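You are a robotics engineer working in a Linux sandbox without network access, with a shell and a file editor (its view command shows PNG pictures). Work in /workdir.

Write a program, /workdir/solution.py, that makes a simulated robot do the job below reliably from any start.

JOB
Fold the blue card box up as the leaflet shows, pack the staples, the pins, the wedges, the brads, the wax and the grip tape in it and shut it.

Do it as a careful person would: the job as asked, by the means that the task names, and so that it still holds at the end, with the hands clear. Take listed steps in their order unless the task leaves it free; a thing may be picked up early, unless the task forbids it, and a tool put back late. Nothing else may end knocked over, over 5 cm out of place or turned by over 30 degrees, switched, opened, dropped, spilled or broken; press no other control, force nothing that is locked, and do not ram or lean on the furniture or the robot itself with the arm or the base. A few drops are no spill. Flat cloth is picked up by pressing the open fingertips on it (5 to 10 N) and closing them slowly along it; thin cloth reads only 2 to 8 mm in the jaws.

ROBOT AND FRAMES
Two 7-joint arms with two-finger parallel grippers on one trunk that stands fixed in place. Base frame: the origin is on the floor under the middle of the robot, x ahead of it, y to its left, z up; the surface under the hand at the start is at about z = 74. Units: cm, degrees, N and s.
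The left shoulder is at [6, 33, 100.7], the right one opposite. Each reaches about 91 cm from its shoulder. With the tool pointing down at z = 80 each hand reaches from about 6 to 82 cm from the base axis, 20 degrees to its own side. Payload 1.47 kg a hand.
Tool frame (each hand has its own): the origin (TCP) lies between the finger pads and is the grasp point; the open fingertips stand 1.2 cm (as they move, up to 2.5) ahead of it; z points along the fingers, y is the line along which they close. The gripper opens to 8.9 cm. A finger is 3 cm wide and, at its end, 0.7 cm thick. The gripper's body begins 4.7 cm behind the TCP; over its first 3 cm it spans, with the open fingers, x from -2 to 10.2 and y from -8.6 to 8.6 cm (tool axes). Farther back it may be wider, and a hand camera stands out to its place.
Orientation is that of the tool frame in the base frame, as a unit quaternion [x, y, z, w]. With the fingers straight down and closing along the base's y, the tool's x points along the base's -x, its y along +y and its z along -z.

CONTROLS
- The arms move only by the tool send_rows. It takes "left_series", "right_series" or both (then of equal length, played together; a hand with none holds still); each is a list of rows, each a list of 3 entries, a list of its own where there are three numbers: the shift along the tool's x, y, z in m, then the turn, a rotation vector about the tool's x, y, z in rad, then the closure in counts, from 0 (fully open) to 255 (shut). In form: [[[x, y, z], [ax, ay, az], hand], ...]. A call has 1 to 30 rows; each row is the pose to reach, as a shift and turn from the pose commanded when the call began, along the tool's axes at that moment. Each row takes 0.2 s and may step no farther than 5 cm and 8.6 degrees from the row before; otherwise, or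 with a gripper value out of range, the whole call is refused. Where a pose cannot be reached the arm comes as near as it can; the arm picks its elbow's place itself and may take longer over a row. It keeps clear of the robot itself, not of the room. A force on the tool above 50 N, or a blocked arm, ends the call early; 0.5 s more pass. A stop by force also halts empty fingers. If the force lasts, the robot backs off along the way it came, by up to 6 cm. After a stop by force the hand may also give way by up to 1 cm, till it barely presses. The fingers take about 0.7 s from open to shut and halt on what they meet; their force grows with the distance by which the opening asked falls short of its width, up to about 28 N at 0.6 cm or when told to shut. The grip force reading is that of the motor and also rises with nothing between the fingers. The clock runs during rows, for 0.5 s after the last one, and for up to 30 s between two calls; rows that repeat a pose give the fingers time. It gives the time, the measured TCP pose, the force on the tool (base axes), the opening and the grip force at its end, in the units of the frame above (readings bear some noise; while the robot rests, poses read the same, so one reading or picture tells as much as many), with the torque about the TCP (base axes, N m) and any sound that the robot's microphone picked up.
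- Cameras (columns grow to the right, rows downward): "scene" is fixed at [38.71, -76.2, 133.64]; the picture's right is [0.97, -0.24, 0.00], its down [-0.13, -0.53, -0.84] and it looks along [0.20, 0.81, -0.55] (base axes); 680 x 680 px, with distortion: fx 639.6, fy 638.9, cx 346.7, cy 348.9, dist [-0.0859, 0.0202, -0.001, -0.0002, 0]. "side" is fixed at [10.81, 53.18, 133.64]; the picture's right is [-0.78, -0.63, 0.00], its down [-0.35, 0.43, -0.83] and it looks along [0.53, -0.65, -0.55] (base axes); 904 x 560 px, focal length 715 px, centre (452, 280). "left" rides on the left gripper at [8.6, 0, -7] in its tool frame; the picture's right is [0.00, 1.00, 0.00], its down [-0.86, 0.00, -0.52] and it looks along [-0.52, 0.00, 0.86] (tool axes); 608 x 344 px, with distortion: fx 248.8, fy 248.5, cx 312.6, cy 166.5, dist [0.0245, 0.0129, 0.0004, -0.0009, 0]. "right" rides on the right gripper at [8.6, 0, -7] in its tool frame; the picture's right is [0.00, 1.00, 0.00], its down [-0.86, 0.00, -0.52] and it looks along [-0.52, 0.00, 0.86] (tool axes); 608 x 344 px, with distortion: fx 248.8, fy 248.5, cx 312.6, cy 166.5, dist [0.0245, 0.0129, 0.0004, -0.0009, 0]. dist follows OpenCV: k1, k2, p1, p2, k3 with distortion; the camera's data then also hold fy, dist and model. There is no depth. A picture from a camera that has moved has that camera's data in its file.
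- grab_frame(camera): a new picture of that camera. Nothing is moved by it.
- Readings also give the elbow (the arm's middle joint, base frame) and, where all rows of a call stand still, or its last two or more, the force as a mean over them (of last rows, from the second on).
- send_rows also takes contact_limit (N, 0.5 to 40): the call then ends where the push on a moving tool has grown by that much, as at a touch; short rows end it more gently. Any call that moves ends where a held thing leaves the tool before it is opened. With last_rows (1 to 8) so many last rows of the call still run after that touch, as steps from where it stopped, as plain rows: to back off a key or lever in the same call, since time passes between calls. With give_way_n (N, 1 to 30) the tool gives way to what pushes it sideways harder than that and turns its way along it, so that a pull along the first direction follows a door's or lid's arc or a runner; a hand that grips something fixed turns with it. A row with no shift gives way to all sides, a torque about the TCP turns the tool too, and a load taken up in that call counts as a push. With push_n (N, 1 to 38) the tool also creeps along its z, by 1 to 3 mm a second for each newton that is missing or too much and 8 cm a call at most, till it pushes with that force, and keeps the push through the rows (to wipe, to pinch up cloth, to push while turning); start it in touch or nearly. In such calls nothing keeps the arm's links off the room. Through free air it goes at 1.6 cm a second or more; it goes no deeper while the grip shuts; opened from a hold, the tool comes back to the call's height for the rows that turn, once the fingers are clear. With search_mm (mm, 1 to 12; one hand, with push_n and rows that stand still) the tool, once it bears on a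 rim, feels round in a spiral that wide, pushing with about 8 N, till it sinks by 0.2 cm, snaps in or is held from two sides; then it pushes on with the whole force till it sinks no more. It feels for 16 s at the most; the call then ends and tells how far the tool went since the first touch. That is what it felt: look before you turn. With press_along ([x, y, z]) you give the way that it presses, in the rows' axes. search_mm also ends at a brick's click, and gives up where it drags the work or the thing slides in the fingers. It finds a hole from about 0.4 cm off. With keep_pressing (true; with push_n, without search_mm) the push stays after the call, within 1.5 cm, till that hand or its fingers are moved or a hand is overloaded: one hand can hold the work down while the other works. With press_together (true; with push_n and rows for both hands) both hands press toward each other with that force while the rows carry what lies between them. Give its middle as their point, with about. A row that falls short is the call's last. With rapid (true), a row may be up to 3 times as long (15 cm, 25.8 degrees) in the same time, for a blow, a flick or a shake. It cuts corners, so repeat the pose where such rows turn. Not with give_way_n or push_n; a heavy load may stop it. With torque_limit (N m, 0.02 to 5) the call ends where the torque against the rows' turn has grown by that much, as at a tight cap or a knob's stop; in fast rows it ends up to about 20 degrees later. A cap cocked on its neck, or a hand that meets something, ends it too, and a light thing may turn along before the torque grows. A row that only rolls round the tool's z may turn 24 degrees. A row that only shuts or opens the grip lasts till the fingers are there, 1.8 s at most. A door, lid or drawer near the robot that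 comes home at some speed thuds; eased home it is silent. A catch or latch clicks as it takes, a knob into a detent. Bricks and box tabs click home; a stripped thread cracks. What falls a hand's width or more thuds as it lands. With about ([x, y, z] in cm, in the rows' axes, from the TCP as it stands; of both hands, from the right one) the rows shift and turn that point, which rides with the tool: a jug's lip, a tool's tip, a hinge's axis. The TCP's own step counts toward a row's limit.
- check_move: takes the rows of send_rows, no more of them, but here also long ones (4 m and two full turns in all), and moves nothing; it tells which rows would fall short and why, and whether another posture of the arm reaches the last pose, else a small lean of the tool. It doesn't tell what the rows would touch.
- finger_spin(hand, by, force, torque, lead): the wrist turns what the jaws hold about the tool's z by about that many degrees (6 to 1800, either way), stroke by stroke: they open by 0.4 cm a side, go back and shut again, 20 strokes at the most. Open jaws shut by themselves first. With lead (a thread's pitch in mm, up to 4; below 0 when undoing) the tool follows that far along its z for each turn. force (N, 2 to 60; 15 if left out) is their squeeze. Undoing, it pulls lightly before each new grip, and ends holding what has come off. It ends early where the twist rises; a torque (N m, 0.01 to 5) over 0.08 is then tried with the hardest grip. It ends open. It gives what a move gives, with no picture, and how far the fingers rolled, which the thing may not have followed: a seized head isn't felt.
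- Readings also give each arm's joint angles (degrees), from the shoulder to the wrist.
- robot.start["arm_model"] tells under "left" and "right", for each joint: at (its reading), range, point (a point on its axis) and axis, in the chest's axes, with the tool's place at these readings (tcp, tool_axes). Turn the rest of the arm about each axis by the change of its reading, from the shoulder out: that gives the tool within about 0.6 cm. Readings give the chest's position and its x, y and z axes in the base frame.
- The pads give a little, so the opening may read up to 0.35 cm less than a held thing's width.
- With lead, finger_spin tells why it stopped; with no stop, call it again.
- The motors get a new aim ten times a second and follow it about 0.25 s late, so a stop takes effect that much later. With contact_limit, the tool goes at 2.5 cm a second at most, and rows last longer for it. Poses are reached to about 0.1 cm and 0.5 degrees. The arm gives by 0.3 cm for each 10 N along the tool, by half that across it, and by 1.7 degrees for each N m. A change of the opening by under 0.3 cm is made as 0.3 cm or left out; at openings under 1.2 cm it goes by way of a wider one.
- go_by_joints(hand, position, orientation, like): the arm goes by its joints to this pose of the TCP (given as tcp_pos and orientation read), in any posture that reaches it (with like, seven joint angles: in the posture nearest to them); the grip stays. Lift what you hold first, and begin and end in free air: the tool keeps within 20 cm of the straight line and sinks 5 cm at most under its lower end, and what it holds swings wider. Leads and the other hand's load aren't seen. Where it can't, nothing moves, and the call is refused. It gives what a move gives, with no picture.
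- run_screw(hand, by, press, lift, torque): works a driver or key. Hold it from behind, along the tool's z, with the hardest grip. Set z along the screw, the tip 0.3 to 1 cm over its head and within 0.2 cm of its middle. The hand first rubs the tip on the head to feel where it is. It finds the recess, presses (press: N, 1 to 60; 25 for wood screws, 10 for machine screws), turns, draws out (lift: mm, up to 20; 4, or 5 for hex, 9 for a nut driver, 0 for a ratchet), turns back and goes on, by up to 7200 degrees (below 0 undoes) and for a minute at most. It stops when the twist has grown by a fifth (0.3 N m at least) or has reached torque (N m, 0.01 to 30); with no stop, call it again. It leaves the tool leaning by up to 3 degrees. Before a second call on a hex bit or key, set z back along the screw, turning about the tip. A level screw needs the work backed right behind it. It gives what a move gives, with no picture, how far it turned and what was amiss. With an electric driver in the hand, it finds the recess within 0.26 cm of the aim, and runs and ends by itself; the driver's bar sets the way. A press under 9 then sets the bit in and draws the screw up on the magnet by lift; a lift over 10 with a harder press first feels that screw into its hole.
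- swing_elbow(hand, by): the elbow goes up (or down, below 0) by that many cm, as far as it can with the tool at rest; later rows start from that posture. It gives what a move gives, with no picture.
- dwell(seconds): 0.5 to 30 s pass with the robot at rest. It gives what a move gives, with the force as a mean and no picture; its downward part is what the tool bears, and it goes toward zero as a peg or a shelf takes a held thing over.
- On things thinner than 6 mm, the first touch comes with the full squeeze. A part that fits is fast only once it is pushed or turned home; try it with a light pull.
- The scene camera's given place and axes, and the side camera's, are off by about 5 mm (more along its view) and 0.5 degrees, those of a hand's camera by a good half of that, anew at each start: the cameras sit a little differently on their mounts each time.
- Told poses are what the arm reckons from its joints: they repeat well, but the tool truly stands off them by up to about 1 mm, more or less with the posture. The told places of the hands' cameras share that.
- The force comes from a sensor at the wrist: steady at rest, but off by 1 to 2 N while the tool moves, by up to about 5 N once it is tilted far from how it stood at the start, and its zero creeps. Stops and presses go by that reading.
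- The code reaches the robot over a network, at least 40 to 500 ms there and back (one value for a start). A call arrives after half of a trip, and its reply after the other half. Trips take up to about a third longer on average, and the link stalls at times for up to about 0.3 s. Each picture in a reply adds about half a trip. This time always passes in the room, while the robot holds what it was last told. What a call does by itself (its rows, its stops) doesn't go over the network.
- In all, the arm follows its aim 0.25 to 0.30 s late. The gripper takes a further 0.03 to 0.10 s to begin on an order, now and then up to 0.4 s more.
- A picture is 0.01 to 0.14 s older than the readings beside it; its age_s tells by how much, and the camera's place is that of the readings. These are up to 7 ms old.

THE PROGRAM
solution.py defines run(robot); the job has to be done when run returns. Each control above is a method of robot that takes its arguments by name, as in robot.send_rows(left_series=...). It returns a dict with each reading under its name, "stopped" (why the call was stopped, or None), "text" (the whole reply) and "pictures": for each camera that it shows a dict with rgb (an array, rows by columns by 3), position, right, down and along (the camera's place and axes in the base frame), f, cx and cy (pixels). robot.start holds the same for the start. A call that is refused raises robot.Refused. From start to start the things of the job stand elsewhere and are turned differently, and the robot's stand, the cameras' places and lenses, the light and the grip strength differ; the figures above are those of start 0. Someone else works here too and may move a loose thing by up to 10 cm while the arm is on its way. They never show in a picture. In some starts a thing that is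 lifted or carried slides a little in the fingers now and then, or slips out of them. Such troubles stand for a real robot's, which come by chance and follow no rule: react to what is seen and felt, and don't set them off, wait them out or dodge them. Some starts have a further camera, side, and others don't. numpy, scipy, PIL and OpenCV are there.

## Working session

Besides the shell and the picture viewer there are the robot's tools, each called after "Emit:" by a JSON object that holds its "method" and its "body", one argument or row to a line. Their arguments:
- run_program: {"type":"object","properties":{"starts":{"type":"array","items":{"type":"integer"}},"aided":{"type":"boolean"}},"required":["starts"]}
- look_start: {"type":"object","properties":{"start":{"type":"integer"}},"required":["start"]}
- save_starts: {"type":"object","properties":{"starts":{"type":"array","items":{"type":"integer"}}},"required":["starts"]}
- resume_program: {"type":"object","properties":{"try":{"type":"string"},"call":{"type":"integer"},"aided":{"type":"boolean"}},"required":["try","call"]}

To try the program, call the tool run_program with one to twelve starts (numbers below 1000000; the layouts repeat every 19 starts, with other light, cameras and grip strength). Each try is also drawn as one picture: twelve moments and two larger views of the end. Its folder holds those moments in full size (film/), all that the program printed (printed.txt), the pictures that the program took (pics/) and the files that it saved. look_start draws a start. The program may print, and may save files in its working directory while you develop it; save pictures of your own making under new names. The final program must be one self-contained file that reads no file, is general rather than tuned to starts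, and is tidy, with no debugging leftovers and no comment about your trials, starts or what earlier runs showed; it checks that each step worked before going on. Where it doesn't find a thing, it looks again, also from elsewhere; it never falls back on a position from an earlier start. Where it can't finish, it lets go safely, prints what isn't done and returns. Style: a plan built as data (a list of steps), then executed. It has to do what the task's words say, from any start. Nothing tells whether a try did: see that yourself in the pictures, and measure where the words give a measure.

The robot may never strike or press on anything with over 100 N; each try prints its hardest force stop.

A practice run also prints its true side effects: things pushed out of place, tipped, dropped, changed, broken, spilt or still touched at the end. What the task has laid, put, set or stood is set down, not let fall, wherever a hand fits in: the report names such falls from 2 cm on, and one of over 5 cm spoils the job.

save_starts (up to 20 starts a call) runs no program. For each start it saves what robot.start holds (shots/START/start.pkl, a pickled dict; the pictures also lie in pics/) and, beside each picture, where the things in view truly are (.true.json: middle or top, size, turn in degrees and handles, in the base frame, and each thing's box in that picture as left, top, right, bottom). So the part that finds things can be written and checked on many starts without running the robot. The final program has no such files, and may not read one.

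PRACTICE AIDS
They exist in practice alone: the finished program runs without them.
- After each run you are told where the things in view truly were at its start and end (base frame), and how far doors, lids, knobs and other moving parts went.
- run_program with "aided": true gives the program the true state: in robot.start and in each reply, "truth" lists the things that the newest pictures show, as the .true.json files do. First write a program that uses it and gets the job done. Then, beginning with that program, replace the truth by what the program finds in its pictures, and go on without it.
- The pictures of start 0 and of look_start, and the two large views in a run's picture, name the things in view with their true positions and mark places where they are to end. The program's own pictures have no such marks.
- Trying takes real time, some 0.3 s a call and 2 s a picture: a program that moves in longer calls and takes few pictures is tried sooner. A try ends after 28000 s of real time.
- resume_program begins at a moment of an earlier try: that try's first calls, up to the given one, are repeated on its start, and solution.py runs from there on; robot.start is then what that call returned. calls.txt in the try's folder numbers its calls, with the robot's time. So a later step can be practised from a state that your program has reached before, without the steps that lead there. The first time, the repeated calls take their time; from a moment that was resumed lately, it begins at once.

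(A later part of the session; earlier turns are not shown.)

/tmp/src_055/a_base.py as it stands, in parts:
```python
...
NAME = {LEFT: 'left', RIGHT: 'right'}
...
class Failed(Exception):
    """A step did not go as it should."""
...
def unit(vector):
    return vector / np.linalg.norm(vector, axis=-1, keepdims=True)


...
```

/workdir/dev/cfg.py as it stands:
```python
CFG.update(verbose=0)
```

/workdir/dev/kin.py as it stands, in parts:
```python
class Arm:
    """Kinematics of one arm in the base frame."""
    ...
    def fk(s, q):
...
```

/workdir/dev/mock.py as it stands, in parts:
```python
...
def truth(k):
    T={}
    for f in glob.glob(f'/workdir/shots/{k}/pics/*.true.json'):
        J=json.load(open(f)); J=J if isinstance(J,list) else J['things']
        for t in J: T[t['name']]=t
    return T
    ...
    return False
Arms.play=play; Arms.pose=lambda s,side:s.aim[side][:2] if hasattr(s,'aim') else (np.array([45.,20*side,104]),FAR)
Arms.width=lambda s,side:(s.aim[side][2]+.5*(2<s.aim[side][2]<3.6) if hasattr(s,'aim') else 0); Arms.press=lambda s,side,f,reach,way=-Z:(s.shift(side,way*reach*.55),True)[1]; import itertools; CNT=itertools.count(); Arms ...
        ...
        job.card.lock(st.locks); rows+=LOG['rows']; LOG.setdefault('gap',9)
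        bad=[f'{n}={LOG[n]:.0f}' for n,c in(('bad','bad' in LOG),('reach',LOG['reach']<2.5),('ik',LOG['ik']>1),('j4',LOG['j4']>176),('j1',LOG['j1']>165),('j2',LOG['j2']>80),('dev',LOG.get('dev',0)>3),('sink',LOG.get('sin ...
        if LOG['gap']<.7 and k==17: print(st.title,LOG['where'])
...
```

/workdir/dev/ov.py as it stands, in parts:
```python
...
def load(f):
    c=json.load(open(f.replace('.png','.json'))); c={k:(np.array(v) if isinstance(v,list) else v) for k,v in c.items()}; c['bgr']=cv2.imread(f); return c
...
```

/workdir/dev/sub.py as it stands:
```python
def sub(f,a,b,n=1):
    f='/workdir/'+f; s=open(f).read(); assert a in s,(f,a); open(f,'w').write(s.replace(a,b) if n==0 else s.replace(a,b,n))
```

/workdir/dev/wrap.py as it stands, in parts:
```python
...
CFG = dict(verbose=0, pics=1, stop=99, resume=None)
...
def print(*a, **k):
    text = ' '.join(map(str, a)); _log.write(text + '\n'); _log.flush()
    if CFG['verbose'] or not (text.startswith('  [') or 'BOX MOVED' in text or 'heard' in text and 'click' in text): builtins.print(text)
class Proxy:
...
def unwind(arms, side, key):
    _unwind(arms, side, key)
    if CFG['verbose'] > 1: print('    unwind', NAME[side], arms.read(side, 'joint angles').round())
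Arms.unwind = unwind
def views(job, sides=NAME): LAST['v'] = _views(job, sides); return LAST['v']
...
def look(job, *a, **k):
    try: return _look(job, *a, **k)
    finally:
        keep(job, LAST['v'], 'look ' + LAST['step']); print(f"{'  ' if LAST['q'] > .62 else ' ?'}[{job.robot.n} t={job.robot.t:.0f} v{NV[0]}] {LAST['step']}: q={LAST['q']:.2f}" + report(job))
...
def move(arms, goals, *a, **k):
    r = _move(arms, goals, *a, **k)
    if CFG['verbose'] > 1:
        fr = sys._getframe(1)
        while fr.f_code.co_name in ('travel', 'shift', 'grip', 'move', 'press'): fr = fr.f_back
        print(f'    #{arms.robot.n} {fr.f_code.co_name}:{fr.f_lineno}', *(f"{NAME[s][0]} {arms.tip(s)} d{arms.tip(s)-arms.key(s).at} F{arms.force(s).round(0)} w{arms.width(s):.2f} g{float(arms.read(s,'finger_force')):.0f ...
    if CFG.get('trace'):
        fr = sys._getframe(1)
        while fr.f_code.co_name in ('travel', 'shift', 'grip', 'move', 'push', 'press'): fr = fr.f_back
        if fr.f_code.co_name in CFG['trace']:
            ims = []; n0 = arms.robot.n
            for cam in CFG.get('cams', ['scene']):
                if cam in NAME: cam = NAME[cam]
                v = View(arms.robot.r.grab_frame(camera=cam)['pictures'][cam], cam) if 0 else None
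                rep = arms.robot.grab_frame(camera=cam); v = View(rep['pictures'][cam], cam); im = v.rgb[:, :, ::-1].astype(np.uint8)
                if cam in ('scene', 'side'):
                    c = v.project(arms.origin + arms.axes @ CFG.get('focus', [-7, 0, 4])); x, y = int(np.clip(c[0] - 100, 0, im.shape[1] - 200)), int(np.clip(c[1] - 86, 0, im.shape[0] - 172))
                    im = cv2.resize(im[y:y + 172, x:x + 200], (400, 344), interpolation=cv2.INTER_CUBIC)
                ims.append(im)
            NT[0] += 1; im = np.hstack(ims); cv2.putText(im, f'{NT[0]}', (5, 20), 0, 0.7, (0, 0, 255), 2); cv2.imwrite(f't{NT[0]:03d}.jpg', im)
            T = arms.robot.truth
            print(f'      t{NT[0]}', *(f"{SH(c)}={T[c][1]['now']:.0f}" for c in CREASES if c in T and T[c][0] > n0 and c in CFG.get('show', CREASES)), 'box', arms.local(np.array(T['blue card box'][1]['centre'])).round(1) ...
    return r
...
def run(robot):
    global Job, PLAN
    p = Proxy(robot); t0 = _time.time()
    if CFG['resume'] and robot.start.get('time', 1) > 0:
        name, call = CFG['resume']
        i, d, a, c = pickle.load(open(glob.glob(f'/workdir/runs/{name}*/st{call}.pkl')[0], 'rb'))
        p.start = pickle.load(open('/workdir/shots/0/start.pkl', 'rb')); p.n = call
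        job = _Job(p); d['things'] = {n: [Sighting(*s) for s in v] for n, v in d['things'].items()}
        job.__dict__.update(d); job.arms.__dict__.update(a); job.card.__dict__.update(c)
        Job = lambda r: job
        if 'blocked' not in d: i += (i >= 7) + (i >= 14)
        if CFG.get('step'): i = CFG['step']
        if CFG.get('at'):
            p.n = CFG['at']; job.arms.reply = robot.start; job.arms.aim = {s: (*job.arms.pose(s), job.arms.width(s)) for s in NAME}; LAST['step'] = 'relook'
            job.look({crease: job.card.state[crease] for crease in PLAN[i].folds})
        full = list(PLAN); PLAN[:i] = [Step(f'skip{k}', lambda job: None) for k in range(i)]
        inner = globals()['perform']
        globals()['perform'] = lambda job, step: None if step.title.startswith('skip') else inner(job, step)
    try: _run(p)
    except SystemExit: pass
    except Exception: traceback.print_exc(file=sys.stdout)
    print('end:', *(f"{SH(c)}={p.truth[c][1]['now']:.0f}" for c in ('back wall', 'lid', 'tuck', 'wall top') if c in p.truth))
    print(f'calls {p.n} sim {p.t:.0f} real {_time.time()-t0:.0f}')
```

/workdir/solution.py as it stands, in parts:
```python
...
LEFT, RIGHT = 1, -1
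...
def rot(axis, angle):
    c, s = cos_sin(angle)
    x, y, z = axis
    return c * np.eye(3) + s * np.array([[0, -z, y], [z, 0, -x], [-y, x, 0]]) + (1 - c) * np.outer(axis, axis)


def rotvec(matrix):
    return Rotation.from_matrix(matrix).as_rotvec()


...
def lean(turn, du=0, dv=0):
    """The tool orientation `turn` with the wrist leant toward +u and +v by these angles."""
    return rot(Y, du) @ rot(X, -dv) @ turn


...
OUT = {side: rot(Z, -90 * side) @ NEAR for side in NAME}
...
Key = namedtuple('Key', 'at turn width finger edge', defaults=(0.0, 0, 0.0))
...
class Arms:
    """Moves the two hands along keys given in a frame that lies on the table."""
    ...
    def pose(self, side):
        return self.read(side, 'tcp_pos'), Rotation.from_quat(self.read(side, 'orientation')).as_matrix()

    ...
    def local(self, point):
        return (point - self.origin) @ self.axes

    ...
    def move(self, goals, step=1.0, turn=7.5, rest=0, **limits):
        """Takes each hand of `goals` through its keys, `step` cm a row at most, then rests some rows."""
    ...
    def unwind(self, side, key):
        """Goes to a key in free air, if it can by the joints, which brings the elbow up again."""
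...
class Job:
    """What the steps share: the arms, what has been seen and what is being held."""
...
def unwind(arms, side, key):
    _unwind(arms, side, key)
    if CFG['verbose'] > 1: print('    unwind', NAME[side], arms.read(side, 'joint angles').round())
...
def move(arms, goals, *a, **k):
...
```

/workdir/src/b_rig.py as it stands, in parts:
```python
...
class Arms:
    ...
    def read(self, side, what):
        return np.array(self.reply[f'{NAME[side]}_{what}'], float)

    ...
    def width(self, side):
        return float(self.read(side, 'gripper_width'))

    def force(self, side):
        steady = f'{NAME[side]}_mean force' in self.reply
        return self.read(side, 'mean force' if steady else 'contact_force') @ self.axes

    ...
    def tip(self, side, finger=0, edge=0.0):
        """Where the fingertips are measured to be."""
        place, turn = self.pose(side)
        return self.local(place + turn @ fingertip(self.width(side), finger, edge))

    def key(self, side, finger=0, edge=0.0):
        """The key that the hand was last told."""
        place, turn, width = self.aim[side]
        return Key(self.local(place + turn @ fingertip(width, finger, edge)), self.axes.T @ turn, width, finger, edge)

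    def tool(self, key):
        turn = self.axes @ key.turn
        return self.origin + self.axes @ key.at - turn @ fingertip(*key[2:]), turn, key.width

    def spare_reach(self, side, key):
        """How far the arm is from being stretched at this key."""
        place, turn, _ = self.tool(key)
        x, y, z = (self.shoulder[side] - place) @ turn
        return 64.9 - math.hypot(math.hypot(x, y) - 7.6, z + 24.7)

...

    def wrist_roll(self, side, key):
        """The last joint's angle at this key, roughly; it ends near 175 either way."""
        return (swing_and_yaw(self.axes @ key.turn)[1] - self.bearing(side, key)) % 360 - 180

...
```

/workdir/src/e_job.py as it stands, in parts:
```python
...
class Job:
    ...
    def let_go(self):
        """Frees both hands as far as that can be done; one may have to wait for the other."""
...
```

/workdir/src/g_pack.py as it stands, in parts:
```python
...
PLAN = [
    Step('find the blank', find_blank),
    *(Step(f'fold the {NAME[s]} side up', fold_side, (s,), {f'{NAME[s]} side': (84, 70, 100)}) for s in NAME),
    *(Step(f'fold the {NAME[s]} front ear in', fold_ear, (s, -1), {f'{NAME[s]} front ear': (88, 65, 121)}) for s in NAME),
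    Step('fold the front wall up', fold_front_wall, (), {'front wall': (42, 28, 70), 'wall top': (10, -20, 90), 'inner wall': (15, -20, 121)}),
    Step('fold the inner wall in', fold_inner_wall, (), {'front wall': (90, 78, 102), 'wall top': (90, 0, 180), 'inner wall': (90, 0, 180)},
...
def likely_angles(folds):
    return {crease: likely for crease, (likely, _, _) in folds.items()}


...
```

```bash
cd /workdir && cat > /tmp/k.py <<'E'
import glob,pickle
exec(''.join(open(f).read() for f in sorted(glob.glob('/workdir/src/[a-z]_*.py'))))
Rot=Rotation; exec(open('/workdir/dev/kin.py').read()); np.set_printoptions(precision=1,suppress=True,linewidth=200)
st=pickle.load(open('/workdir/shots/15/start.pkl','rb')); L,R=Arm(st,'left'),Arm(st,'right')
for a,b in (([83.9, 26.5, -9.1, 110.5, -37.3, 56.3, 34.5],[8.6, 30.9, 17.1, 112.1, 15.3, 49.3, -9.2]),([84.7, 24.9, -8.4, 109.6, -36.5, 59.1, 34.0],[5.6, 17.0, 17.0, 98.9, 15.1, 77.7, -4.6]),([81.0, 14.0, 1.0, 118.5, -43.6, 66.6, 59.8],[5.2, 4.7, 6.1, 117.1, 13.0, 61.8, 70.3]),([71.6, 14.3, 11.1, 118.1, -45.5, 68.3, 60.4],[5.1, 4.1, 5.9, 117.8, 13.1, 61.6, 70.4])):
    p,Rm,pts,_=L.fk(np.radians(a)); q,_,qts,_=R.fk(np.radians(b))
    print('L elbow',pts[3],'wrist',pts[5],'j7',pts[6],'tcp',p,'w24.7',p-24.7*Rm[:,2],'| R elbow',qts[3],'wrist',qts[5])
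E
python3 /tmp/k.py
```

```text
L elbow [  8.7  15.5 124.6] wrist [ 17.2 -12.4 105. ] j7 [ 21.6 -17.3  94.6] tcp [ 29.5 -13.7  82.3] w24.7 [ 16.6 -19.6 102.6] | R elbow [ 24.9 -28.6 123.3] wrist [ 48.6 -14.7 101.4]
L elbow [  8.3  16.1 125.1] wrist [ 16.1 -12.8 106.8] j7 [ 20.6 -17.7  96.4] tcp [ 28.5 -14.2  84.1] w24.7 [ 15.6 -20.  104.3] | R elbow [ 19.2 -30.2 127.3] wrist [ 50.7 -16.8 119.7]
L elbow [  7.8  21.  127.9] wrist [ 12.   -9.2 110.4] j7 [ 16.7 -13.7 100. ] tcp [ 25.7 -10.1  88.6] w24.7 [ 10.9 -16.1 107.4] | R elbow [ 13.5 -31.8 129.5] wrist [ 46.1 -25.1 118. ]
L elbow [  8.9  21.1 127.8] wrist [ 12.2  -9.4 110.6] j7 [ 16.7 -13.8 100. ] tcp [ 25.7 -10.1  88.6] w24.7 [ 10.9 -16.1 107.4] | R elbow [ 13.2 -31.8 129.6] wrist [ 45.8 -25.4 118. ]
```

```bash
cd /workdir && cat src/[a-z]_*.py > solution.py && cat >> solution.py <<'E'

def run(robot):
    arms = Arms(robot); np.set_printoptions(precision=1, suppress=True)
    p0, R0 = arms.pose(LEFT)
    def test(wrist, turn):
        place = wrist + 24.7 * turn[:, 2]
        mid = np.array([12., 0, 108]) + 24.7 * turn[:, 2]
        rows = [[((p - p0) @ R0 / 100).tolist(), rotvec(R0.T @ turn).tolist(), 100] for p in (mid, place)]
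        return robot.check_move(left_series=rows)['text']
    for slant, yaw in ((45, 24), (35, 24), (25, 24), (35, 10)):
        turn = rot(Z, yaw) @ lean(OUT[RIGHT], du=-slant)
        for z in (97, 103, 109):
            out = []
            for x in (4, 10, 16, 22):
                lo, hi = -2, -34
                for _ in range(5):
                    m = (lo + hi) / 2; t = test(np.array([x, m, z]), turn)
                    if 'short' in t or 'meet' in t: hi = m; why = t
                    else: lo = m
                out.append(lo)
            print(slant, yaw, z, out)
    print(why); print(t)
E
```

```text
(no output)
```

Emit:
{"method": "resume_program", "body": {
  "try": "062_start34",
  "call": 217,
  "aided": true
}}

```text
start 34: the program ran to its end; ended at 469 s after 240 calls; force stops 1, the hardest at 50 N; side effects: none; picture: runs/063_start34/film.png
truly, at the start (base frame, cm): blue card box middle [40.5, -7.7, 74.1], turned -67.0 degrees; staples middle [43.8, 12.5, 74.9], turned 149.0 degrees; blue card box inside top [40.6, -7.6, 74.3], turned -67.0 degrees; pins middle [30.2, -37.8, 74.9], turned -112.0 degrees; wedges middle [54.2, 16.8, 74.9], turned -71.0 degrees; brads middle [59.8, -25.0, 74.9], turned 114.0 degrees; wax middle [41.3, -29.6, 74.9], turned -53.0 degrees; grip tape middle [32.5, 16.5, 74.9], turned -76.0 degrees; blue card box right side middle [44.7, -17.9, 74.1], turned to 0.0 degrees (shut 90.0, open 0.0); blue card box right front ear middle [36.0, -21.5, 74.1], turned to -0.0 degrees (shut 90.0, open 0.0); stop collar middle [45.5, -43.0, 74.6], turned -90.0 degrees; leather grip middle [37.5, -43.0, 74.9], turned -90.0 degrees; cap nut middle [54.0, -42.5, 75.0], turned -90.0 degrees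; blue card box left back ear middle [44.7, 6.1, 74.1], turned to 0.0 degrees (shut 90.0, open 0.0); blue card box right back ear middle [53.3, -14.3, 74.1], turned to 0.0 degrees (shut 90.0, open 0.0); blue card box left lid wing middle [53.6, 8.7, 74.1], turned to 0.0 degrees (shut 90.0, open 0.0)
truly, at the end (base frame, cm): blue card box middle [42.5, -7.9, 74.1], turned -66.0 degrees; staples middle [43.8, 12.5, 74.9], turned 149.0 degrees; blue card box inside top [42.7, -7.9, 74.3], turned -66.0 degrees; pins middle [30.2, -37.8, 74.9], turned -112.0 degrees; wedges middle [54.2, 16.8, 74.9], turned -71.0 degrees; brads middle [59.8, -25.0, 74.9], turned 114.0 degrees; wax middle [41.3, -29.6, 74.9], turned -53.0 degrees; grip tape middle [32.5, 16.5, 74.9], turned -76.0 degrees; blue card box right side middle [46.1, -16.1, 76.5], turned to 82.7 degrees (shut 90.0, open 0.0); blue card box left side middle [38.9, 0.3, 76.5], turned to 82.0 degrees (shut 90.0, open 0.0); blue card box right back ear middle [54.6, -12.4, 76.5], turned to -0.7 degrees (shut 90.0, open 0.0); blue card box left back ear middle [47.4, 4.0, 76.5], turned to -0.7 degrees (shut 90.0, open 0.0); blue card box left front ear middle [33.8, -5.1, 76.9], turned to 84.4 degrees (shut 90.0, open 0.0); blue card box right front ear middle [38.7, -16.2, 76.9], turned to 85.7 degrees (shut 90.0, open 0.0); blue card box inner wall middle [31.8, -12.7, 80.1], turned to 24.4 degrees (shut 90.0, open 0.0); blue card box back wall middle [51.1, -4.2, 74.2], turned to 0.0 degrees (shut 90.0, open 0.0)
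truly, parts that move: blue card box right side turns from 90 (shut) to 0 (open) degrees: 0 at the start, 0 to 140.6 on the way, 82.7 at the end; blue card box right front ear turns from 90 (shut) to 0 (open) degrees: -0 at the start, -12.7 to 155.6 on the way, 85.7 at the end; blue card box left back ear turns from 90 (shut) to 0 (open) degrees: 0 at the start, -11.6 to 0.1 on the way, -0.7 at the end; blue card box right back ear turns from 90 (shut) to 0 (open) degrees: 0 at the start, -12.7 to 0.1 on the way, -0.7 at the end; blue card box left lid wing turns from 90 (shut) to 0 (open) degrees: 0 at the start, 0 to 0.1 on the way, 0.1 at the end; blue card box front wall turns from 90 (shut) to 0 (open) degrees: -0 at the start, -0.2 to 83.5 on the way, 41.2 at the end; blue card box wall top turns from 90 (shut) to 0 (open) degrees: -0 at the start, -0 to 14.3 on the way, 5.8 at the end; blue card box inner wall turns from 90 (shut) to 0 (open) degrees: 0 at the start, 0 to 53.9 on the way, 24.4 at the end
45 24 97 [-2, -2, -2, -2]
45 24 103 [-2, -2, -2, -2]
45 24 109 [-2, -2, -2, -2]
35 24 97 [-2, -2, -2, -2]
35 24 103 [-2, -2, -2, -2]
35 24 109 [-2, -2, -2, -2]
25 24 97 [-2, -2, -2, -2]
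25 24 103 [-2, -2, -2, -2]
25 24 109 [-2, -2, -2, -2]
35 10 97 [-2, -2, -2, -2]
35 10 103 [-2, -2, -2, -2]
35 10 109 [-2, -2, -2, -2]
left hand would fall short: row 1, 2 (row 1: joint 7 at its end (1 is at the shoulder); short by 8.7 cm and 94.0 degrees; another posture of the arm reaches the last pose)
left hand would fall short: row 1, 2 (row 1: joint 7 at its end (1 is at the shoulder); short by 8.7 cm and 94.0 degrees; another posture of the arm reaches the last pose)
```

```bash
cd /workdir && cat src/[a-z]_*.py > solution.py && cat >> solution.py <<'E'

def run(robot):
    robot.start.setdefault('chest position', [0, 0, 100.7])
    arms = Arms(robot); np.set_printoptions(precision=1, suppress=True)
    turn = rot(Z, 24) @ lean(OUT[RIGHT], du=-45)
    arms.unwind(LEFT, Key(arms.local(np.array([14., 0, 110]) + 27 * turn[:, 2]), turn, 5))
    p0, R0 = arms.pose(LEFT)
    def test(wrist, turn):
        place = wrist + 24.7 * turn[:, 2]
        rows = [[((p - p0) @ R0 / 100).tolist(), rotvec(R0.T @ turn).tolist(), 100] for p in (place,)]
        return robot.check_move(left_series=rows)['text']
    why = ''
    for slant, yaw in ((45, 24), (25, 24), (35, 0)):
        turn = rot(Z, yaw) @ lean(OUT[RIGHT], du=-slant)
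        for z in (97, 103, 109):
            out = []
            for x in (2, 8, 14, 20):
                lo, hi = -2, -34; k = ''
                for _ in range(5):
                    m = (lo + hi) / 2; t = test(np.array([x, m, z]), turn)
                    if 'would fall short' in t: hi = m; why = t; k = t.split('row 1: ')[-1][:30]
                    else: lo = m
                out.append((lo, k[-8:]))
            print(slant, yaw, z, out)
    print(why); print(t)
E
```

```text
(no output)
```

Emit:
{"method": "resume_program", "body": {
  "try": "062_start34",
  "call": 217,
  "aided": true
}}

```text
start 34: the program ran to its end; ended at 465 s after 181 calls; force stops 0; side effects: none; picture: runs/064_start34/film.png
truly, at the start (base frame, cm): blue card box middle [40.5, -7.7, 74.1], turned -67.0 degrees; staples middle [43.8, 12.5, 74.9], turned 149.0 degrees; blue card box inside top [40.6, -7.6, 74.3], turned -67.0 degrees; pins middle [30.2, -37.8, 74.9], turned -112.0 degrees; wedges middle [54.2, 16.8, 74.9], turned -71.0 degrees; brads middle [59.8, -25.0, 74.9], turned 114.0 degrees; wax middle [41.3, -29.6, 74.9], turned -53.0 degrees; grip tape middle [32.5, 16.5, 74.9], turned -76.0 degrees; blue card box right side middle [44.7, -17.9, 74.1], turned to 0.0 degrees (shut 90.0, open 0.0); blue card box right front ear middle [36.0, -21.5, 74.1], turned to -0.0 degrees (shut 90.0, open 0.0); stop collar middle [45.5, -43.0, 74.6], turned -90.0 degrees; leather grip middle [37.5, -43.0, 74.9], turned -90.0 degrees; cap nut middle [54.0, -42.5, 75.0], turned -90.0 degrees; blue card box left back ear middle [44.7, 6.1, 74.1], turned to 0.0 degrees (shut 90.0, open 0.0); blue card box right back ear middle [53.3, -14.3, 74.1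], turned to 0.0 degrees (shut 90.0, open 0.0); blue card box left lid wing middle [53.6, 8.7, 74.1], turned to 0.0 degrees (shut 90.0, open 0.0)
truly, at the end (base frame, cm): blue card box middle [42.5, -7.9, 74.1], turned -66.0 degrees; staples middle [43.8, 12.5, 74.9], turned 149.0 degrees; blue card box inside top [42.7, -7.9, 74.3], turned -66.0 degrees; pins middle [30.2, -37.8, 74.9], turned -112.0 degrees; wedges middle [54.2, 16.8, 74.9], turned -71.0 degrees; brads middle [59.8, -25.0, 74.9], turned 114.0 degrees; wax middle [41.3, -29.6, 74.9], turned -53.0 degrees; grip tape middle [32.5, 16.5, 74.9], turned -76.0 degrees; blue card box right side middle [46.1, -16.1, 76.5], turned to 82.7 degrees (shut 90.0, open 0.0); blue card box right back ear middle [54.6, -12.4, 76.5], turned to -0.7 degrees (shut 90.0, open 0.0); blue card box left side middle [38.9, 0.3, 76.5], turned to 82.0 degrees (shut 90.0, open 0.0); blue card box left front ear middle [33.8, -5.1, 76.9], turned to 84.4 degrees (shut 90.0, open 0.0); blue card box right front ear middle [38.7, -16.2, 76.9], turned to 85.7 degrees (shut 90.0, open 0.0); blue card box inner wall middle [31.8, -12.7, 80.1], turned to 24.4 degrees (shut 90.0, open 0.0); blue card box left back ear middle [47.4, 4.0, 76.5], turned to -0.7 degrees (shut 90.0, open 0.0); blue card box wall top middle [32.7, -12.3, 77.6], turned to 5.8 degrees (shut 90.0, open 0.0)
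truly, parts that move: blue card box right side turns from 90 (shut) to 0 (open) degrees: 0 at the start, 0 to 82.7 on the way, 82.7 at the end; blue card box right front ear turns from 90 (shut) to 0 (open) degrees: -0 at the start, -0 to 85.7 on the way, 85.7 at the end; blue card box left back ear turns from 90 (shut) to 0 (open) degrees: 0 at the start, -0.7 to 0 on the way, -0.7 at the end; blue card box right back ear turns from 90 (shut) to 0 (open) degrees: 0 at the start, -0.7 to 0 on the way, -0.7 at the end; blue card box left lid wing turns from 90 (shut) to 0 (open) degrees: 0 at the start, 0 to 0 on the way, 0 at the end; blue card box left side turns from 90 (shut) to 0 (open) degrees: 82 at the start, 82 to 82 on the way, 82 at the end; blue card box left front ear turns from 90 (shut) to 0 (open) degrees: 84.4 at the start, 84.4 to 84.4 on the way, 84.4 at the end; blue card box inner wall turns from 90 (shut) to 0 (open) degrees: 24.4 at the start, 24.4 to 24.4 on the way, 24.4 at the end
45 24 97 [(-16.0, ' other a'), (-16.0, ' other a'), (-24.0, ' other a'), (-33.0, '')]
45 24 103 [(-16.0, ' other a'), (-15.0, ' other a'), (-20.0, ' other a'), (-33.0, '')]
45 24 109 [(-16.0, ' other a'), (-16.0, ' other a'), (-18.0, ' other a'), (-33.0, '')]
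25 24 97 [(-2, " robot's"), (-2, " robot's"), (-23.0, ' other a'), (-33.0, '')]
25 24 103 [(-16.0, ' other a'), (-15.0, ' other a'), (-19.0, ' other a'), (-33.0, '')]
25 24 109 [(-16.0, ' other a'), (-16.0, ' other a'), (-18.0, ' other a'), (-33.0, '')]
35 0 97 [(-17.0, ' other a'), (-16.0, ' other a'), (-23.0, ' other a'), (-33.0, '')]
35 0 103 [(-15.0, ' other a'), (-15.0, ' other a'), (-19.0, ' other a'), (-33.0, '')]
35 0 109 [(-15.0, ' other a'), (-15.0, ' other a'), (-18.0, ' other a'), (-33.0, '')]
left hand would fall short: row 1 (row 1: the arm would meet the other arm; short by 1.0 cm and 1.0 degrees; no clear posture reaches the last pose from here; it does with the tool turned by [-9.0, -11.0, -6.0] degrees about the base axes)
every row is in reach
```

```bash
cd /workdir && cat > /tmp/e.py <<'E'
exec(open('/workdir/dev/sub.py').read())
s=open('/workdir/src/b_rig.py').read()
a=s.index('    def spare_reach'); b=s.index('    def wrist_roll')
s=s[:a]+'''    def wrist(self, key):
        place, turn, _ = self.tool(key)
        return place - 24.7 * turn[:, 2]

    def spare_reach(self, side, key):
        """How far the arm is from being stretched at this key."""
        x, y, z = (self.shoulder[side] - self.wrist(key)) @ self.axes @ key.turn
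        return 64.9 - math.hypot(math.hypot(x, y) - 7.6, z)

    def spare_room(self, side, key):
        """How far the wrist is from the other arm's shoulder at this key."""
        x, y, _ = self.wrist(key) - self.shoulder[-side]
        return math.hypot(x + 1, y - 6.5 * side) - 12.5

    def within_reach(self, side, key):
        """The key, with the wrist leant toward its own shoulder as far as that is needed to reach it."""
        axis = unit(np.cross(self.local(self.shoulder[side]) - key.at, key.turn[:, 2]))
        for angle in range(36):
            leant = key._replace(turn=rot(axis, angle) @ key.turn)
            if min(self.spare_reach(side, leant), self.spare_room(side, leant)) > 1:
                return leant
        raise Failed(f'the {NAME[side]} arm does not reach far enough')

    def bearing(self, side, key):
        """The direction from the shoulder to the wrist at this key."""
        x, y, _ = self.wrist(key) - self.shoulder[side]
        return math.degrees(math.atan2(y, x))

'''+s[b:]
open('/workdir/src/b_rig.py','w').write(s)
sub('dev/mock.py', "Arms.play=play;", """_wr=Arms.within_reach
def wr(s,side,key):
    k=_wr(s,side,key); LOG['lean']=max(LOG.get('lean',0),np.degrees(np.linalg.norm(rotvec(k.turn.T@key.turn)))); return k
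Arms.within_reach=wr
Arms.play=play;""")
sub('dev/mock.py', "('reach',LOG['reach']<2.5),", "('reach',LOG['reach']<.5),('lean',LOG['lean']>2),")
E
python3 /tmp/e.py; dev/m | grep -v "^fold"; dev/b "verbose=2, both=1, resume=('062_start34',18), tries=1, stop=2"
```

```text
0 2484 
1 2501 
2 2487 
3 2532 
4 2520 
5 2506 
6 2544 
7 2463 
8 2548 
9 2506 tuck in:j1=170,dev=11
10 2551 
11 2578 tuck in:dev=11
12 2460 
13 2465 
14 2540 
15 2544 front wall up:lean=12 | inner wall in:lean=10
16 2506 
17 2474 left side up:gap=0 | right side up:gap=0 | inner wall in:gap=1
18 2524 left front ear in:j4=176 | tuck in:j1=172,dev=11,sink=3 | grip tape:j4=181
```

Emit:
{"method": "resume_program", "body": {
  "try": "062_start34",
  "call": 18,
  "aided": true
}}

```text
start 34: the program ran to its end; ended at 112 s after 38 calls; force stops 0; side effects: none; picture: runs/065_start34/film.png
truly, at the start (base frame, cm): blue card box middle [40.5, -7.7, 74.1], turned -67.0 degrees; staples middle [43.8, 12.5, 74.9], turned 149.0 degrees; blue card box inside top [40.6, -7.6, 74.3], turned -67.0 degrees; pins middle [30.2, -37.8, 74.9], turned -112.0 degrees; wedges middle [54.2, 16.8, 74.9], turned -71.0 degrees; brads middle [59.8, -25.0, 74.9], turned 114.0 degrees; wax middle [41.3, -29.6, 74.9], turned -53.0 degrees; grip tape middle [32.5, 16.5, 74.9], turned -76.0 degrees; blue card box right side middle [44.7, -17.9, 74.1], turned to 0.0 degrees (shut 90.0, open 0.0); blue card box right front ear middle [36.0, -21.5, 74.1], turned to -0.0 degrees (shut 90.0, open 0.0); stop collar middle [45.5, -43.0, 74.6], turned -90.0 degrees; leather grip middle [37.5, -43.0, 74.9], turned -90.0 degrees; cap nut middle [54.0, -42.5, 75.0], turned -90.0 degrees; blue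 card box left back ear middle [44.7, 6.1, 74.1], turned to 0.0 degrees (shut 90.0, open 0.0); blue card box right back ear middle [53.3, -14.3, 74.1], turned to 0.0 degrees (shut 90.0, open 0.0); blue card box left lid wing middle [53.6, 8.7, 74.1], turned to 0.0 degrees (shut 90.0, open 0.0)
truly, at the end (base frame, cm): blue card box middle [40.6, -7.8, 74.2], turned -67.0 degrees; staples middle [43.8, 12.5, 74.9], turned 149.0 degrees; blue card box inside top [40.8, -7.7, 74.3], turned -67.0 degrees; pins middle [30.2, -37.8, 74.9], turned -112.0 degrees; wedges middle [54.2, 16.8, 74.9], turned -71.0 degrees; brads middle [59.8, -25.0, 74.9], turned 114.0 degrees; wax middle [41.3, -29.6, 74.9], turned -53.0 degrees; grip tape middle [32.5, 16.5, 74.9], turned -76.0 degrees; blue card box left side middle [37.2, 0.5, 76.6], turned to 83.2 degrees (shut 90.0, open 0.0); blue card box left back ear middle [45.7, 4.1, 76.5], turned to -0.8 degrees (shut 90.0, open 0.0); blue card box right side middle [44.9, -18.0, 74.2], turned to 0.1 degrees (shut 90.0, open 0.0); blue card box right back ear middle [53.5, -14.4, 74.2], turned to 0.1 degrees (shut 90.0, open 0.0); blue card box left front ear middle [28.4, -3.2, 76.5], turned to -0.8 degrees (shut 90.0, open 0.0); blue card box right front ear middle [36.2, -21.6, 74.2], turned to -0.0 degrees (shut 90.0, open 0.0); blue card box back wall middle [49.2, -4.2, 74.2], turned to 0.0 degrees (shut 90.0, open 0.0); blue card box right lid wing middle [61.5, -9.8, 74.2], turned to -0.0 degrees (shut 90.0, open 0.0)
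truly, parts that move: blue card box right side turns from 90 (shut) to 0 (open) degrees: 0 at the start, 0 to 0.1 on the way, 0.1 at the end; blue card box right front ear turns from 90 (shut) to 0 (open) degrees: -0 at the start, -0 to -0 on the way, -0 at the end; blue card box left back ear turns from 90 (shut) to 0 (open) degrees: 0 at the start, -10.6 to 0.1 on the way, -0.8 at the end; blue card box right back ear turns from 90 (shut) to 0 (open) degrees: 0 at the start, 0 to 0.1 on the way, 0.1 at the end; blue card box left lid wing turns from 90 (shut) to 0 (open) degrees: 0 at the start, 0 to 0 on the way, 0 at the end; blue card box front wall turns from 90 (shut) to 0 (open) degrees: -0 at the start, -0 to -0 on the way, 0 at the end; blue card box wall top turns from 90 (shut) to 0 (open) degrees: -0 at the start, -0 to -0 on the way, -0 at the end; blue card box inner wall turns from 90 (shut) to 0 (open) degrees: 0 at the start, 0 to 0 on the way, 0 at the end
3.  6.] w5.08 g2 r [0.12 0.98 0.4 ] d[ 0.12 -0.02  1.12] F[-8. -1. 27.] w0.00 g22
    #35 peel:703 l [ 0.07 10.82  0.31] d[0.07 0.53 0.17] F[0. 7. 6.] w5.16 g4 r [0.13 0.99 0.42] d[ 0.13 -0.01  1.13] F[-8. -1. 27.] w0.00 g22
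    #36 peel:703 l [ 0.08 10.74  0.29] d[0.08 0.79 0.15] F[-1. 12.  9.] w5.29 g7 r [0.14 0.98 0.42] d[ 0.14 -0.02  1.13] F[-8. -1. 27.] w0.00 g22
    #37 peel:703 l [ 0.1  10.69  0.28] d[0.1  0.88 0.13] F[-0. 15. 10.] w5.32 g9 r [0.15 0.97 0.42] d[ 0.15 -0.03  1.13] F[-7. -1. 26.] w0.00 g22
    #38 peel:708 l [0.07 9.76 2.82] d[ 0.07  0.92 -0.17] F[ 0. 14.  4.] w5.29 g8 r [0.17 0.82 0.4 ] d[ 0.25 -0.18  1.12] F[-6. -3. 26.] w0.00 g22
    #39 fold_side:838 l [-0.02 11.24  2.67] d[-0.02  0.1   0.03] F[ 0. -0.  0.] w5.05 g0 r [0.18 0.81 0.4 ] d[ 0.25 -0.19  1.12] F[-5. -3. 25.] w0.00 g22
    #41 push:714 l [-0.01  4.16  4.2 ] d[-0.01  0.05  0.17] F[0. 2. 3.] w5.08 g1 r [0.1  0.96 0.4 ] d[ 0.28 -0.19  1.12] F[-5. -3. 26.] w0.00 g22
    #42 fold_side:843 l [0.01 4.   4.04] d[0.01 0.02 0.14] F[0. 2. 3.] w5.08 g0 r [0.1  0.96 0.4 ] d[ 0.28 -0.19  1.12] F[-5. -3. 26.] w0.00 g22
    #43 fold_side:843 l [-0.    3.98  3.93] d[-0.    0.12  0.16] F[0. 3. 5.] w5.08 g1 r [0.11 0.97 0.4 ] d[ 0.28 -0.18  1.12] F[-5. -3. 25.] w0.00 g22
    #44 fold_side:843 l [-0.01  3.93  3.84] d[-0.01  0.19  0.21] F[0. 4. 5.] w5.13 g2 r [0.12 0.97 0.4 ] d[ 0.29 -0.18  1.12] F[-5. -3. 25.] w0.00 g22
    #45 fold_side:843 l [0.02 3.87 3.7 ] d[0.02 0.24 0.22] F[-0.  6.  6.] w5.13 g2 r [0.12 0.97 0.4 ] d[ 0.29 -0.18  1.12] F[-5. -3. 25.] w0.00 g22
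    #47 fold_side:847 l [-0.01 10.97  9.23] d[-0.01  0.14 -0.02] F[0. 0. 0.] w5.05 g0 r [0.19 0.97 0.4 ] d[ 0.36 -0.18  1.12] F[-4. -3. 25.] w0.00 g22
    #48 lift_off:729 l [-0.   10.86 12.01] d[-0.    0.02  0.01] F[-0. -0.  0.] w5.05 g0 r [-0.22  1.13 11.97] d[-0.05 -0.02 -0.03] F[0. 0. 0.] w0.00 g22
    #49 look:634 l [ 3.05 14.   17.01] d[0.05 0.   0.01] F[ 0. -0. -0.] w0.00 g23 r [  2.99 -14.    17.  ] d[-0.01 -0.    0.  ] F[ 0. -0.  0.] w0.00 g22
    #50 look:638 l [14.27 30.7  38.01] d[0.04 0.08 0.01] F[-0.  0.  0.] w0.00 g23 r [  3.   -13.99  17.  ] d[-0.    0.01  0.  ] F[-0. -0.  0.] w0.00 g23
    unwind left [ 16. -26. -10. 114.   6.  85. 120.]
    #53 look:641 l [ 2.95 14.05 17.  ] d[-0.05  0.05 -0.  ] F[ 0. -0.  0.] w0.00 g23 r [  2.99 -14.    17.  ] d[-0.01 -0.    0.  ] F[ 0. -0.  0.] w0.00 g23
  [56 t=111 v2] left side up: q=0.97 err(0.1,0.0,-0) at(41,-8,23) ls=81/83
end: bw=0 lid=-0 wt=-0
calls 56 sim 111 real 66
```

```bash
cd /workdir && cat > /tmp/e.py <<'E'
exec(open('/workdir/dev/sub.py').read())
sub('dev/wrap.py', """    if CFG['verbose'] > 1:
        fr = sys._getframe(1)""", """    if 1:
        fr = sys._getframe(1)""")
sub('dev/wrap.py', """for s in (NAME if CFG.get('both') else goals)))""", """for s in NAME))""")
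sub('dev/wrap.py', """    if CFG['verbose'] or not""", """    if text.startswith('    #') and CFG['verbose'] < 2: return
    if CFG['verbose'] or not""")
sub('dev/wrap.py', "job.look({crease: job.card.state[crease] for crease in PLAN[i].folds})", "print(*(f'{NAME[s]} {job.arms.tip(s)} F{job.arms.force(s)} w{job.arms.width(s)}' for s in NAME)); job.let_go(); job.look(likely_angles(PLAN[i].folds))")
E
python3 /tmp/e.py; sed -n 44,77p runs/062_start34/calls.txt | awk '{printf "%s:%s:%s ", $1,$2,substr($4,1,4)}'; echo;  sed -n 18,45p runs/062_start34/calls.txt | awk '{printf "%s:%s:%s ", $1,$2,substr($4,1,4)}'; echo; head -16 runs/065_start34/log.txt | cut -c1-200; dev/b "verbose=0, resume=('062_start34',18), at=44, tries=1, stop=2"
```

```text
44:70.8:grab 45:73.8:go_b 46:76.6:go_b 47:83.2:send 48:83.3:grab 49:83.5:grab 50:83.7:grab 51:85.9:send 52:88.0:send 53:89.4:send 54:90.9:send 55:92.3:send 56:93.8:send 57:95.2:send 58:96.7:send 59:98.1:send 60:100.0:send 61:101.6:send 62:103.3:send 63:104.7:send 64:107.6:send 65:109.6:send 66:111.3:send 67:114.6:send 68:118.3:send 69:122.7:send 70:125.2:send 71:126.3:swin 72:128.2:go_b 73:131.1:send 74:131.2:grab 75:131.4:grab 76:131.6:grab 77:135.0:go_b 
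18:24.2:grab 19:26.9:go_b 20:29.7:go_b 21:36.5:send 22:36.6:grab 23:36.8:grab 24:37.0:grab 25:39.2:send 26:41.2:send 27:42.7:send 28:44.1:send 29:45.6:send 30:47.0:send 31:48.5:send 32:50.0:send 33:51.4:send 34:53.2:send 35:54.9:send 36:56.5:send 37:58.0:send 38:59.1:send 39:62.5:send 40:65.8:send 41:70.3:send 42:70.5:grab 43:70.6:grab 44:70.8:grab 45:73.8:go_b 
    unwind left [ 32. -12.  10. 142.   7.  45.  60.]
    unwind right [ 19.  -1.   1. 134.  43.  57. -30.]
    #21 approach:679 l [-0.06 11.44  1.06] d[-0.06  0.03 -0.  ] F[-0. -0.  0.] w5.00 g0 r [0.02 1.01 1.46] d[ 0.02  0.01 -0.04] F[-0.  0.  0.] w0.00 g22
   glance v1 q=0.87 d= [ 0.04 -0.07  0.17]
    #25 hold_down:686 l [-0.06 11.44  1.07] d[-0.06  0.03  0.01] F[ 0. -0.  0.] w5.00 g0 r [0.04 0.98 0.53] d[ 0.04 -0.02  0.11] F[-1. -0.  4.] w0.00 g22
    #26 hold_down:686 l [-0.08 11.45  1.09] d[-0.08  0.03  0.03] F[-0. -0.  0.] w5.00 g0 r [0.05 0.96 0.4 ] d[ 0.05 -0.04  0.91] F[-9. -1. 23.] w0.00 g22
    #27 hold_down:686 l [-0.09 11.44  1.09] d[-0.09  0.03  0.03] F[-0. -0.  0.] w5.00 g0 r [0.07 0.97 0.4 ] d[ 0.07 -0.03  1.11] F[-10.  -2.  28.] w0.00 g22
    #28 peel:700 l [-0.08 11.4   0.9 ] d[-0.08 -0.01 -0.01] F[-0. -0.  0.] w5.00 g0 r [0.07 0.97 0.4 ] d[ 0.07 -0.03  1.11] F[-10.  -2.  28.] w0.00 g22
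    #29 peel:700 l [-0.01 11.45  0.83] d[-0.01  0.04  0.08] F[ 0. -0.  0.] w5.00 g0 r [0.08 0.97 0.4 ] d[ 0.08 -0.03  1.11] F[-9. -2. 28.] w0.00 g23
    #30 peel:700 l [-0.05 11.47  0.66] d[-0.05  0.05  0.06] F[-0. -0.  0.] w5.00 g0 r [0.09 0.97 0.4 ] d[ 0.09 -0.03  1.11] F[-9. -2. 27.] w0.00 g22
    #31 peel:700 l [-0.03 11.37  0.44] d[-0.03 -0.04 -0.01] F[ 0. -0.  0.] w5.00 g0 r [0.1  0.98 0.4 ] d[ 0.1  -0.02  1.12] F[-8. -1. 27.] w0.00 g22
    #32 peel:700 l [-0.01 11.48  0.34] d[-0.01  0.07  0.04] F[-0. -1.  1.] w5.00 g0 r [0.11 0.98 0.4 ] d[ 0.11 -0.02  1.12] F[-8. -1. 27.] w0.00 g22
    #33 peel:700 l [-0.01 11.47  0.33] d[-0.01  0.05  0.18] F[-0. -0.  4.] w5.00 g0 r [0.11 0.98 0.4 ] d[ 0.11 -0.02  1.12] F[-8. -1. 27.] w0.00 g22
    #34 peel:703 l [ 0.03 10.98  0.32] d[0.03 0.18 0.17] F[-0.  3.  6.] w5.08 g2 r [0.12 0.98 0.4 ] d[ 0.12 -0.02  1.12] F[-8. -1. 27.] w0.00 g22
    #35 peel:703 l [ 0.07 10.82  0.31] d[0.07 0.53 0.17] F[0. 7. 6.] w5.16 g4 r [0.13 0.99 0.42] d[ 0.13 -0.01  1.13] F[-8. -1. 27.] w0.00 g22
    #36 peel:703 l [ 0.08 10.74  0.29] d[0.08 0.79 0.15] F[-1. 12.  9.] w5.29 g7 r [0.14 0.98 0.42] d[ 0.14 -0.02  1.13] F[-8. -1. 27.] w0.00 g22
```

Emit:
{"method": "resume_program", "body": {
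  "try": "062_start34",
  "call": 65,
  "aided": true
}}

```text
start 34: the program ran to its end; ended at 182 s after 28 calls; force stops 1, the hardest at 50 N; side effects: none; picture: runs/066_start34/film.png
truly, at the start (base frame, cm): blue card box middle [40.5, -7.7, 74.1], turned -67.0 degrees; staples middle [43.8, 12.5, 74.9], turned 149.0 degrees; blue card box inside top [40.6, -7.6, 74.3], turned -67.0 degrees; pins middle [30.2, -37.8, 74.9], turned -112.0 degrees; wedges middle [54.2, 16.8, 74.9], turned -71.0 degrees; brads middle [59.8, -25.0, 74.9], turned 114.0 degrees; wax middle [41.3, -29.6, 74.9], turned -53.0 degrees; grip tape middle [32.5, 16.5, 74.9], turned -76.0 degrees; blue card box right side middle [44.7, -17.9, 74.1], turned to 0.0 degrees (shut 90.0, open 0.0); blue card box right front ear middle [36.0, -21.5, 74.1], turned to -0.0 degrees (shut 90.0, open 0.0); stop collar middle [45.5, -43.0, 74.6], turned -90.0 degrees; leather grip middle [37.5, -43.0, 74.9], turned -90.0 degrees; cap nut middle [54.0, -42.5, 75.0], turned -90.0 degrees; blue card box left back ear middle [44.7, 6.1, 74.1], turned to 0.0 degrees (shut 90.0, open 0.0); blue card box right back ear middle [53.3, -14.3, 74.1], turned to 0.0 degrees (shut 90.0, open 0.0); blue card box left lid wing middle [53.6, 8.7, 74.1], turned to 0.0 degrees (shut 90.0, open 0.0)
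truly, at the end (base frame, cm): blue card box middle [41.1, -8.1, 74.1], turned -67.0 degrees; staples middle [43.8, 12.5, 74.9], turned 149.0 degrees; blue card box inside top [41.3, -8.0, 74.3], turned -67.0 degrees; pins middle [30.2, -37.8, 74.9], turned -112.0 degrees; wedges middle [54.2, 16.8, 74.9], turned -71.0 degrees; brads middle [59.8, -25.0, 74.9], turned 114.0 degrees; wax middle [41.3, -29.6, 74.9], turned -53.0 degrees; grip tape middle [32.5, 16.5, 74.9], turned -76.0 degrees; blue card box left side middle [37.6, 0.1, 76.6], turned to 83.7 degrees (shut 90.0, open 0.0); blue card box left back ear middle [46.1, 3.8, 76.5], turned to -0.6 degrees (shut 90.0, open 0.0); blue card box right side middle [45.5, -18.2, 74.2], turned to 0.1 degrees (shut 90.0, open 0.0); blue card box right back ear middle [54.0, -14.5, 74.2], turned to 0.1 degrees (shut 90.0, open 0.0); blue card box left front ear middle [28.9, -3.7, 76.5], turned to -0.6 degrees (shut 90.0, open 0.0); blue card box right front ear middle [36.8, -22.0, 74.2], turned to 0.1 degrees (shut 90.0, open 0.0); blue card box back wall middle [49.7, -4.4, 74.2], turned to 0.0 degrees (shut 90.0, open 0.0); blue card box right lid wing middle [62.0, -9.9, 74.2], turned to 0.0 degrees (shut 90.0, open 0.0)
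truly, parts that move: blue card box right side turns from 90 (shut) to 0 (open) degrees: 0 at the start, 0 to 0.1 on the way, 0.1 at the end; blue card box right front ear turns from 90 (shut) to 0 (open) degrees: -0 at the start, -0 to 0.1 on the way, 0.1 at the end; blue card box left back ear turns from 90 (shut) to 0 (open) degrees: 0 at the start, -12.3 to 0.1 on the way, -0.6 at the end; blue card box right back ear turns from 90 (shut) to 0 (open) degrees: 0 at the start, 0 to 0.1 on the way, 0.1 at the end; blue card box left lid wing turns from 90 (shut) to 0 (open) degrees: 0 at the start, 0 to 0 on the way, 0 at the end; blue card box left side turns from 90 (shut) to 0 (open) degrees: 0 at the start, 0 to 140.4 on the way, 83.7 at the end; blue card box left front ear turns from 90 (shut) to 0 (open) degrees: -0 at the start, -12.4 to 0.1 on the way, -0.6 at the end; blue card box back wall turns from 90 (shut) to 0 (open) degrees: -0 at the start, -0 to 0.1 on the way, 0 at the end
left [ 0.19 10.89  2.69] F[-0.04 -0.09 -0.1 ] w5.0 right [0.54 0.41 0.37] F[-8.43 -4.05 28.6 ] w0.08
end: bw=0 wt=-0
calls 72 sim 181 real 53
```

```bash
cd /workdir && dev/b "verbose=0, resume=('062_start34',18), tries=1, stop=2" && cat >> solution.py <<'E'

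def push(job, side, keys):
    arms = job.arms
    def show():
        T = job.robot.grab_frame(camera='scene'); print(arms.tip(side, -side), 'F', arms.force(side).round(0), 'side', job.robot.truth['left side'][1]['now'])
    show()
    for key in keys[:5]:
        k0 = arms.key(side, -side)
        n = 1 if key is keys[0] else int(np.linalg.norm(key.at - k0.at) / .35) + 1
        for i in range(n):
            arms.move({side: key._replace(at=k0.at + (key.at - k0.at) * (i + 1) / n)}, step=0.5); show()
    raise SystemExit
Job.push = push
E
```

```text
(no output)
```

Emit:
{"method": "resume_program", "body": {
  "try": "062_start34",
  "call": 18,
  "aided": true
}}

```text
start 34: the program ran to its end; ended at 80 s after 54 calls; force stops 0; side effects: spares box is still touched; spares box left side is still touched; picture: runs/067_start34/film.png
truly, at the start (base frame, cm): blue card box middle [40.5, -7.7, 74.1], turned -67.0 degrees; staples middle [43.8, 12.5, 74.9], turned 149.0 degrees; blue card box inside top [40.6, -7.6, 74.3], turned -67.0 degrees; pins middle [30.2, -37.8, 74.9], turned -112.0 degrees; wedges middle [54.2, 16.8, 74.9], turned -71.0 degrees; brads middle [59.8, -25.0, 74.9], turned 114.0 degrees; wax middle [41.3, -29.6, 74.9], turned -53.0 degrees; grip tape middle [32.5, 16.5, 74.9], turned -76.0 degrees; blue card box right side middle [44.7, -17.9, 74.1], turned to 0.0 degrees (shut 90.0, open 0.0); blue card box right front ear middle [36.0, -21.5, 74.1], turned to -0.0 degrees (shut 90.0, open 0.0); stop collar middle [45.5, -43.0, 74.6], turned -90.0 degrees; leather grip middle [37.5, -43.0, 74.9], turned -90.0 degrees; cap nut middle [54.0, -42.5, 75.0], turned -90.0 degrees; blue card box left back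 ear middle [44.7, 6.1, 74.1], turned to 0.0 degrees (shut 90.0, open 0.0); blue card box right back ear middle [53.3, -14.3, 74.1], turned to 0.0 degrees (shut 90.0, open 0.0); blue card box left lid wing middle [53.6, 8.7, 74.1], turned to 0.0 degrees (shut 90.0, open 0.0)
truly, at the end (base frame, cm): blue card box middle [40.8, -7.8, 74.1], turned -67.0 degrees; staples middle [43.8, 12.5, 74.9], turned 149.0 degrees; blue card box inside top [40.9, -7.7, 74.3], turned -67.0 degrees; pins middle [30.2, -37.8, 74.9], turned -112.0 degrees; wedges middle [54.2, 16.8, 74.9], turned -71.0 degrees; brads middle [59.8, -25.0, 74.9], turned 114.0 degrees; wax middle [41.3, -29.6, 74.9], turned -53.0 degrees; grip tape middle [32.5, 16.5, 74.9], turned -76.0 degrees; blue card box left side middle [36.9, 1.5, 76.1], turned to 54.7 degrees (shut 90.0, open 0.0); blue card box back wall middle [49.4, -4.1, 74.1], turned to 0.1 degrees (shut 90.0, open 0.0); blue card box front wall middle [32.2, -11.4, 74.1], turned to 0.0 degrees (shut 90.0, open 0.0); blue card box left back ear middle [45.4, 5.1, 76.1], turned to 0.1 degrees (shut 90.0, open 0.0); blue card box left front ear middle [28.1, -2.2, 76.1], turned to 0.0 degrees (shut 90.0, open 0.0); blue card box right side middle [45.1, -18.0, 74.1], turned to 0.1 degrees (shut 90.0, open 0.0); blue card box wall top middle [29.7, -12.4, 74.2], turned to -0.0 degrees (shut 90.0, open 0.0); blue card box right back ear middle [53.6, -14.3, 74.2], turned to 0.1 degrees (shut 90.0, open 0.0)
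truly, parts that move: blue card box right side turns from 90 (shut) to 0 (open) degrees: 0 at the start, 0 to 0.1 on the way, 0.1 at the end; blue card box right front ear turns from 90 (shut) to 0 (open) degrees: -0 at the start, -0 to -0 on the way, -0 at the end; blue card box left back ear turns from 90 (shut) to 0 (open) degrees: 0 at the start, 0 to 0.1 on the way, 0.1 at the end; blue card box right back ear turns from 90 (shut) to 0 (open) degrees: 0 at the start, 0 to 0.1 on the way, 0.1 at the end; blue card box left lid wing turns from 90 (shut) to 0 (open) degrees: 0 at the start, 0 to 0 on the way, 0 at the end; blue card box left side turns from 90 (shut) to 0 (open) degrees: 0 at the start, 0 to 54.7 on the way, 54.7 at the end; blue card box left front ear turns from 90 (shut) to 0 (open) degrees: -0 at the start, -0 to -0 on the way, 0 at the end; blue card box back wall turns from 90 (shut) to 0 (open) degrees: -0 at the start, -0 to 0.1 on the way, 0.1 at the end
[-0.13 13.81  2.37] F [ 0. -0. -0.] side 11.4
[-0.03 14.09  0.46] F [0. 0. 0.] side 11.4
[-0.07 13.76  0.49] F [0. 0. 0.] side 11.4
[ 0.06 13.42  0.57] F [-0.  0.  0.] side 11.4
[-0.08 13.17  0.57] F [-0.  0.  0.] side 11.4
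[-0.04 13.05  0.62] F [0. 2. 0.] side 13.0
[-0.05 12.79  0.7 ] F [-0.  3.  0.] side 16.9
[-0.05 12.65  0.82] F [-0.  4.  0.] side 19.8
[-0.04 12.32  1.01] F [-0.  5.  0.] side 25.5
[-0.05 12.2   1.13] F [-0.  5.  0.] side 28.4
[-0.04 11.95  1.32] F [0. 6. 0.] side 32.3
[-0.03 11.63  1.55] F [-0.  5. -1.] side 37.5
[-0.02 11.45  1.81] F [ 1.  2. -2.] side 41.4
[-0.03 11.26  2.16] F [ 0.  2. -3.] side 45.7
[-0.05 11.15  2.49] F [ 1.  2. -2.] side 48.9
[-0.03 11.12  2.76] F [-1.  2. -2.] side 50.9
[-0.01 10.87  3.01] F [ 0.  3. -1.] side 54.7
end: bw=0 wt=-0
calls 72 sim 80 real 64
```

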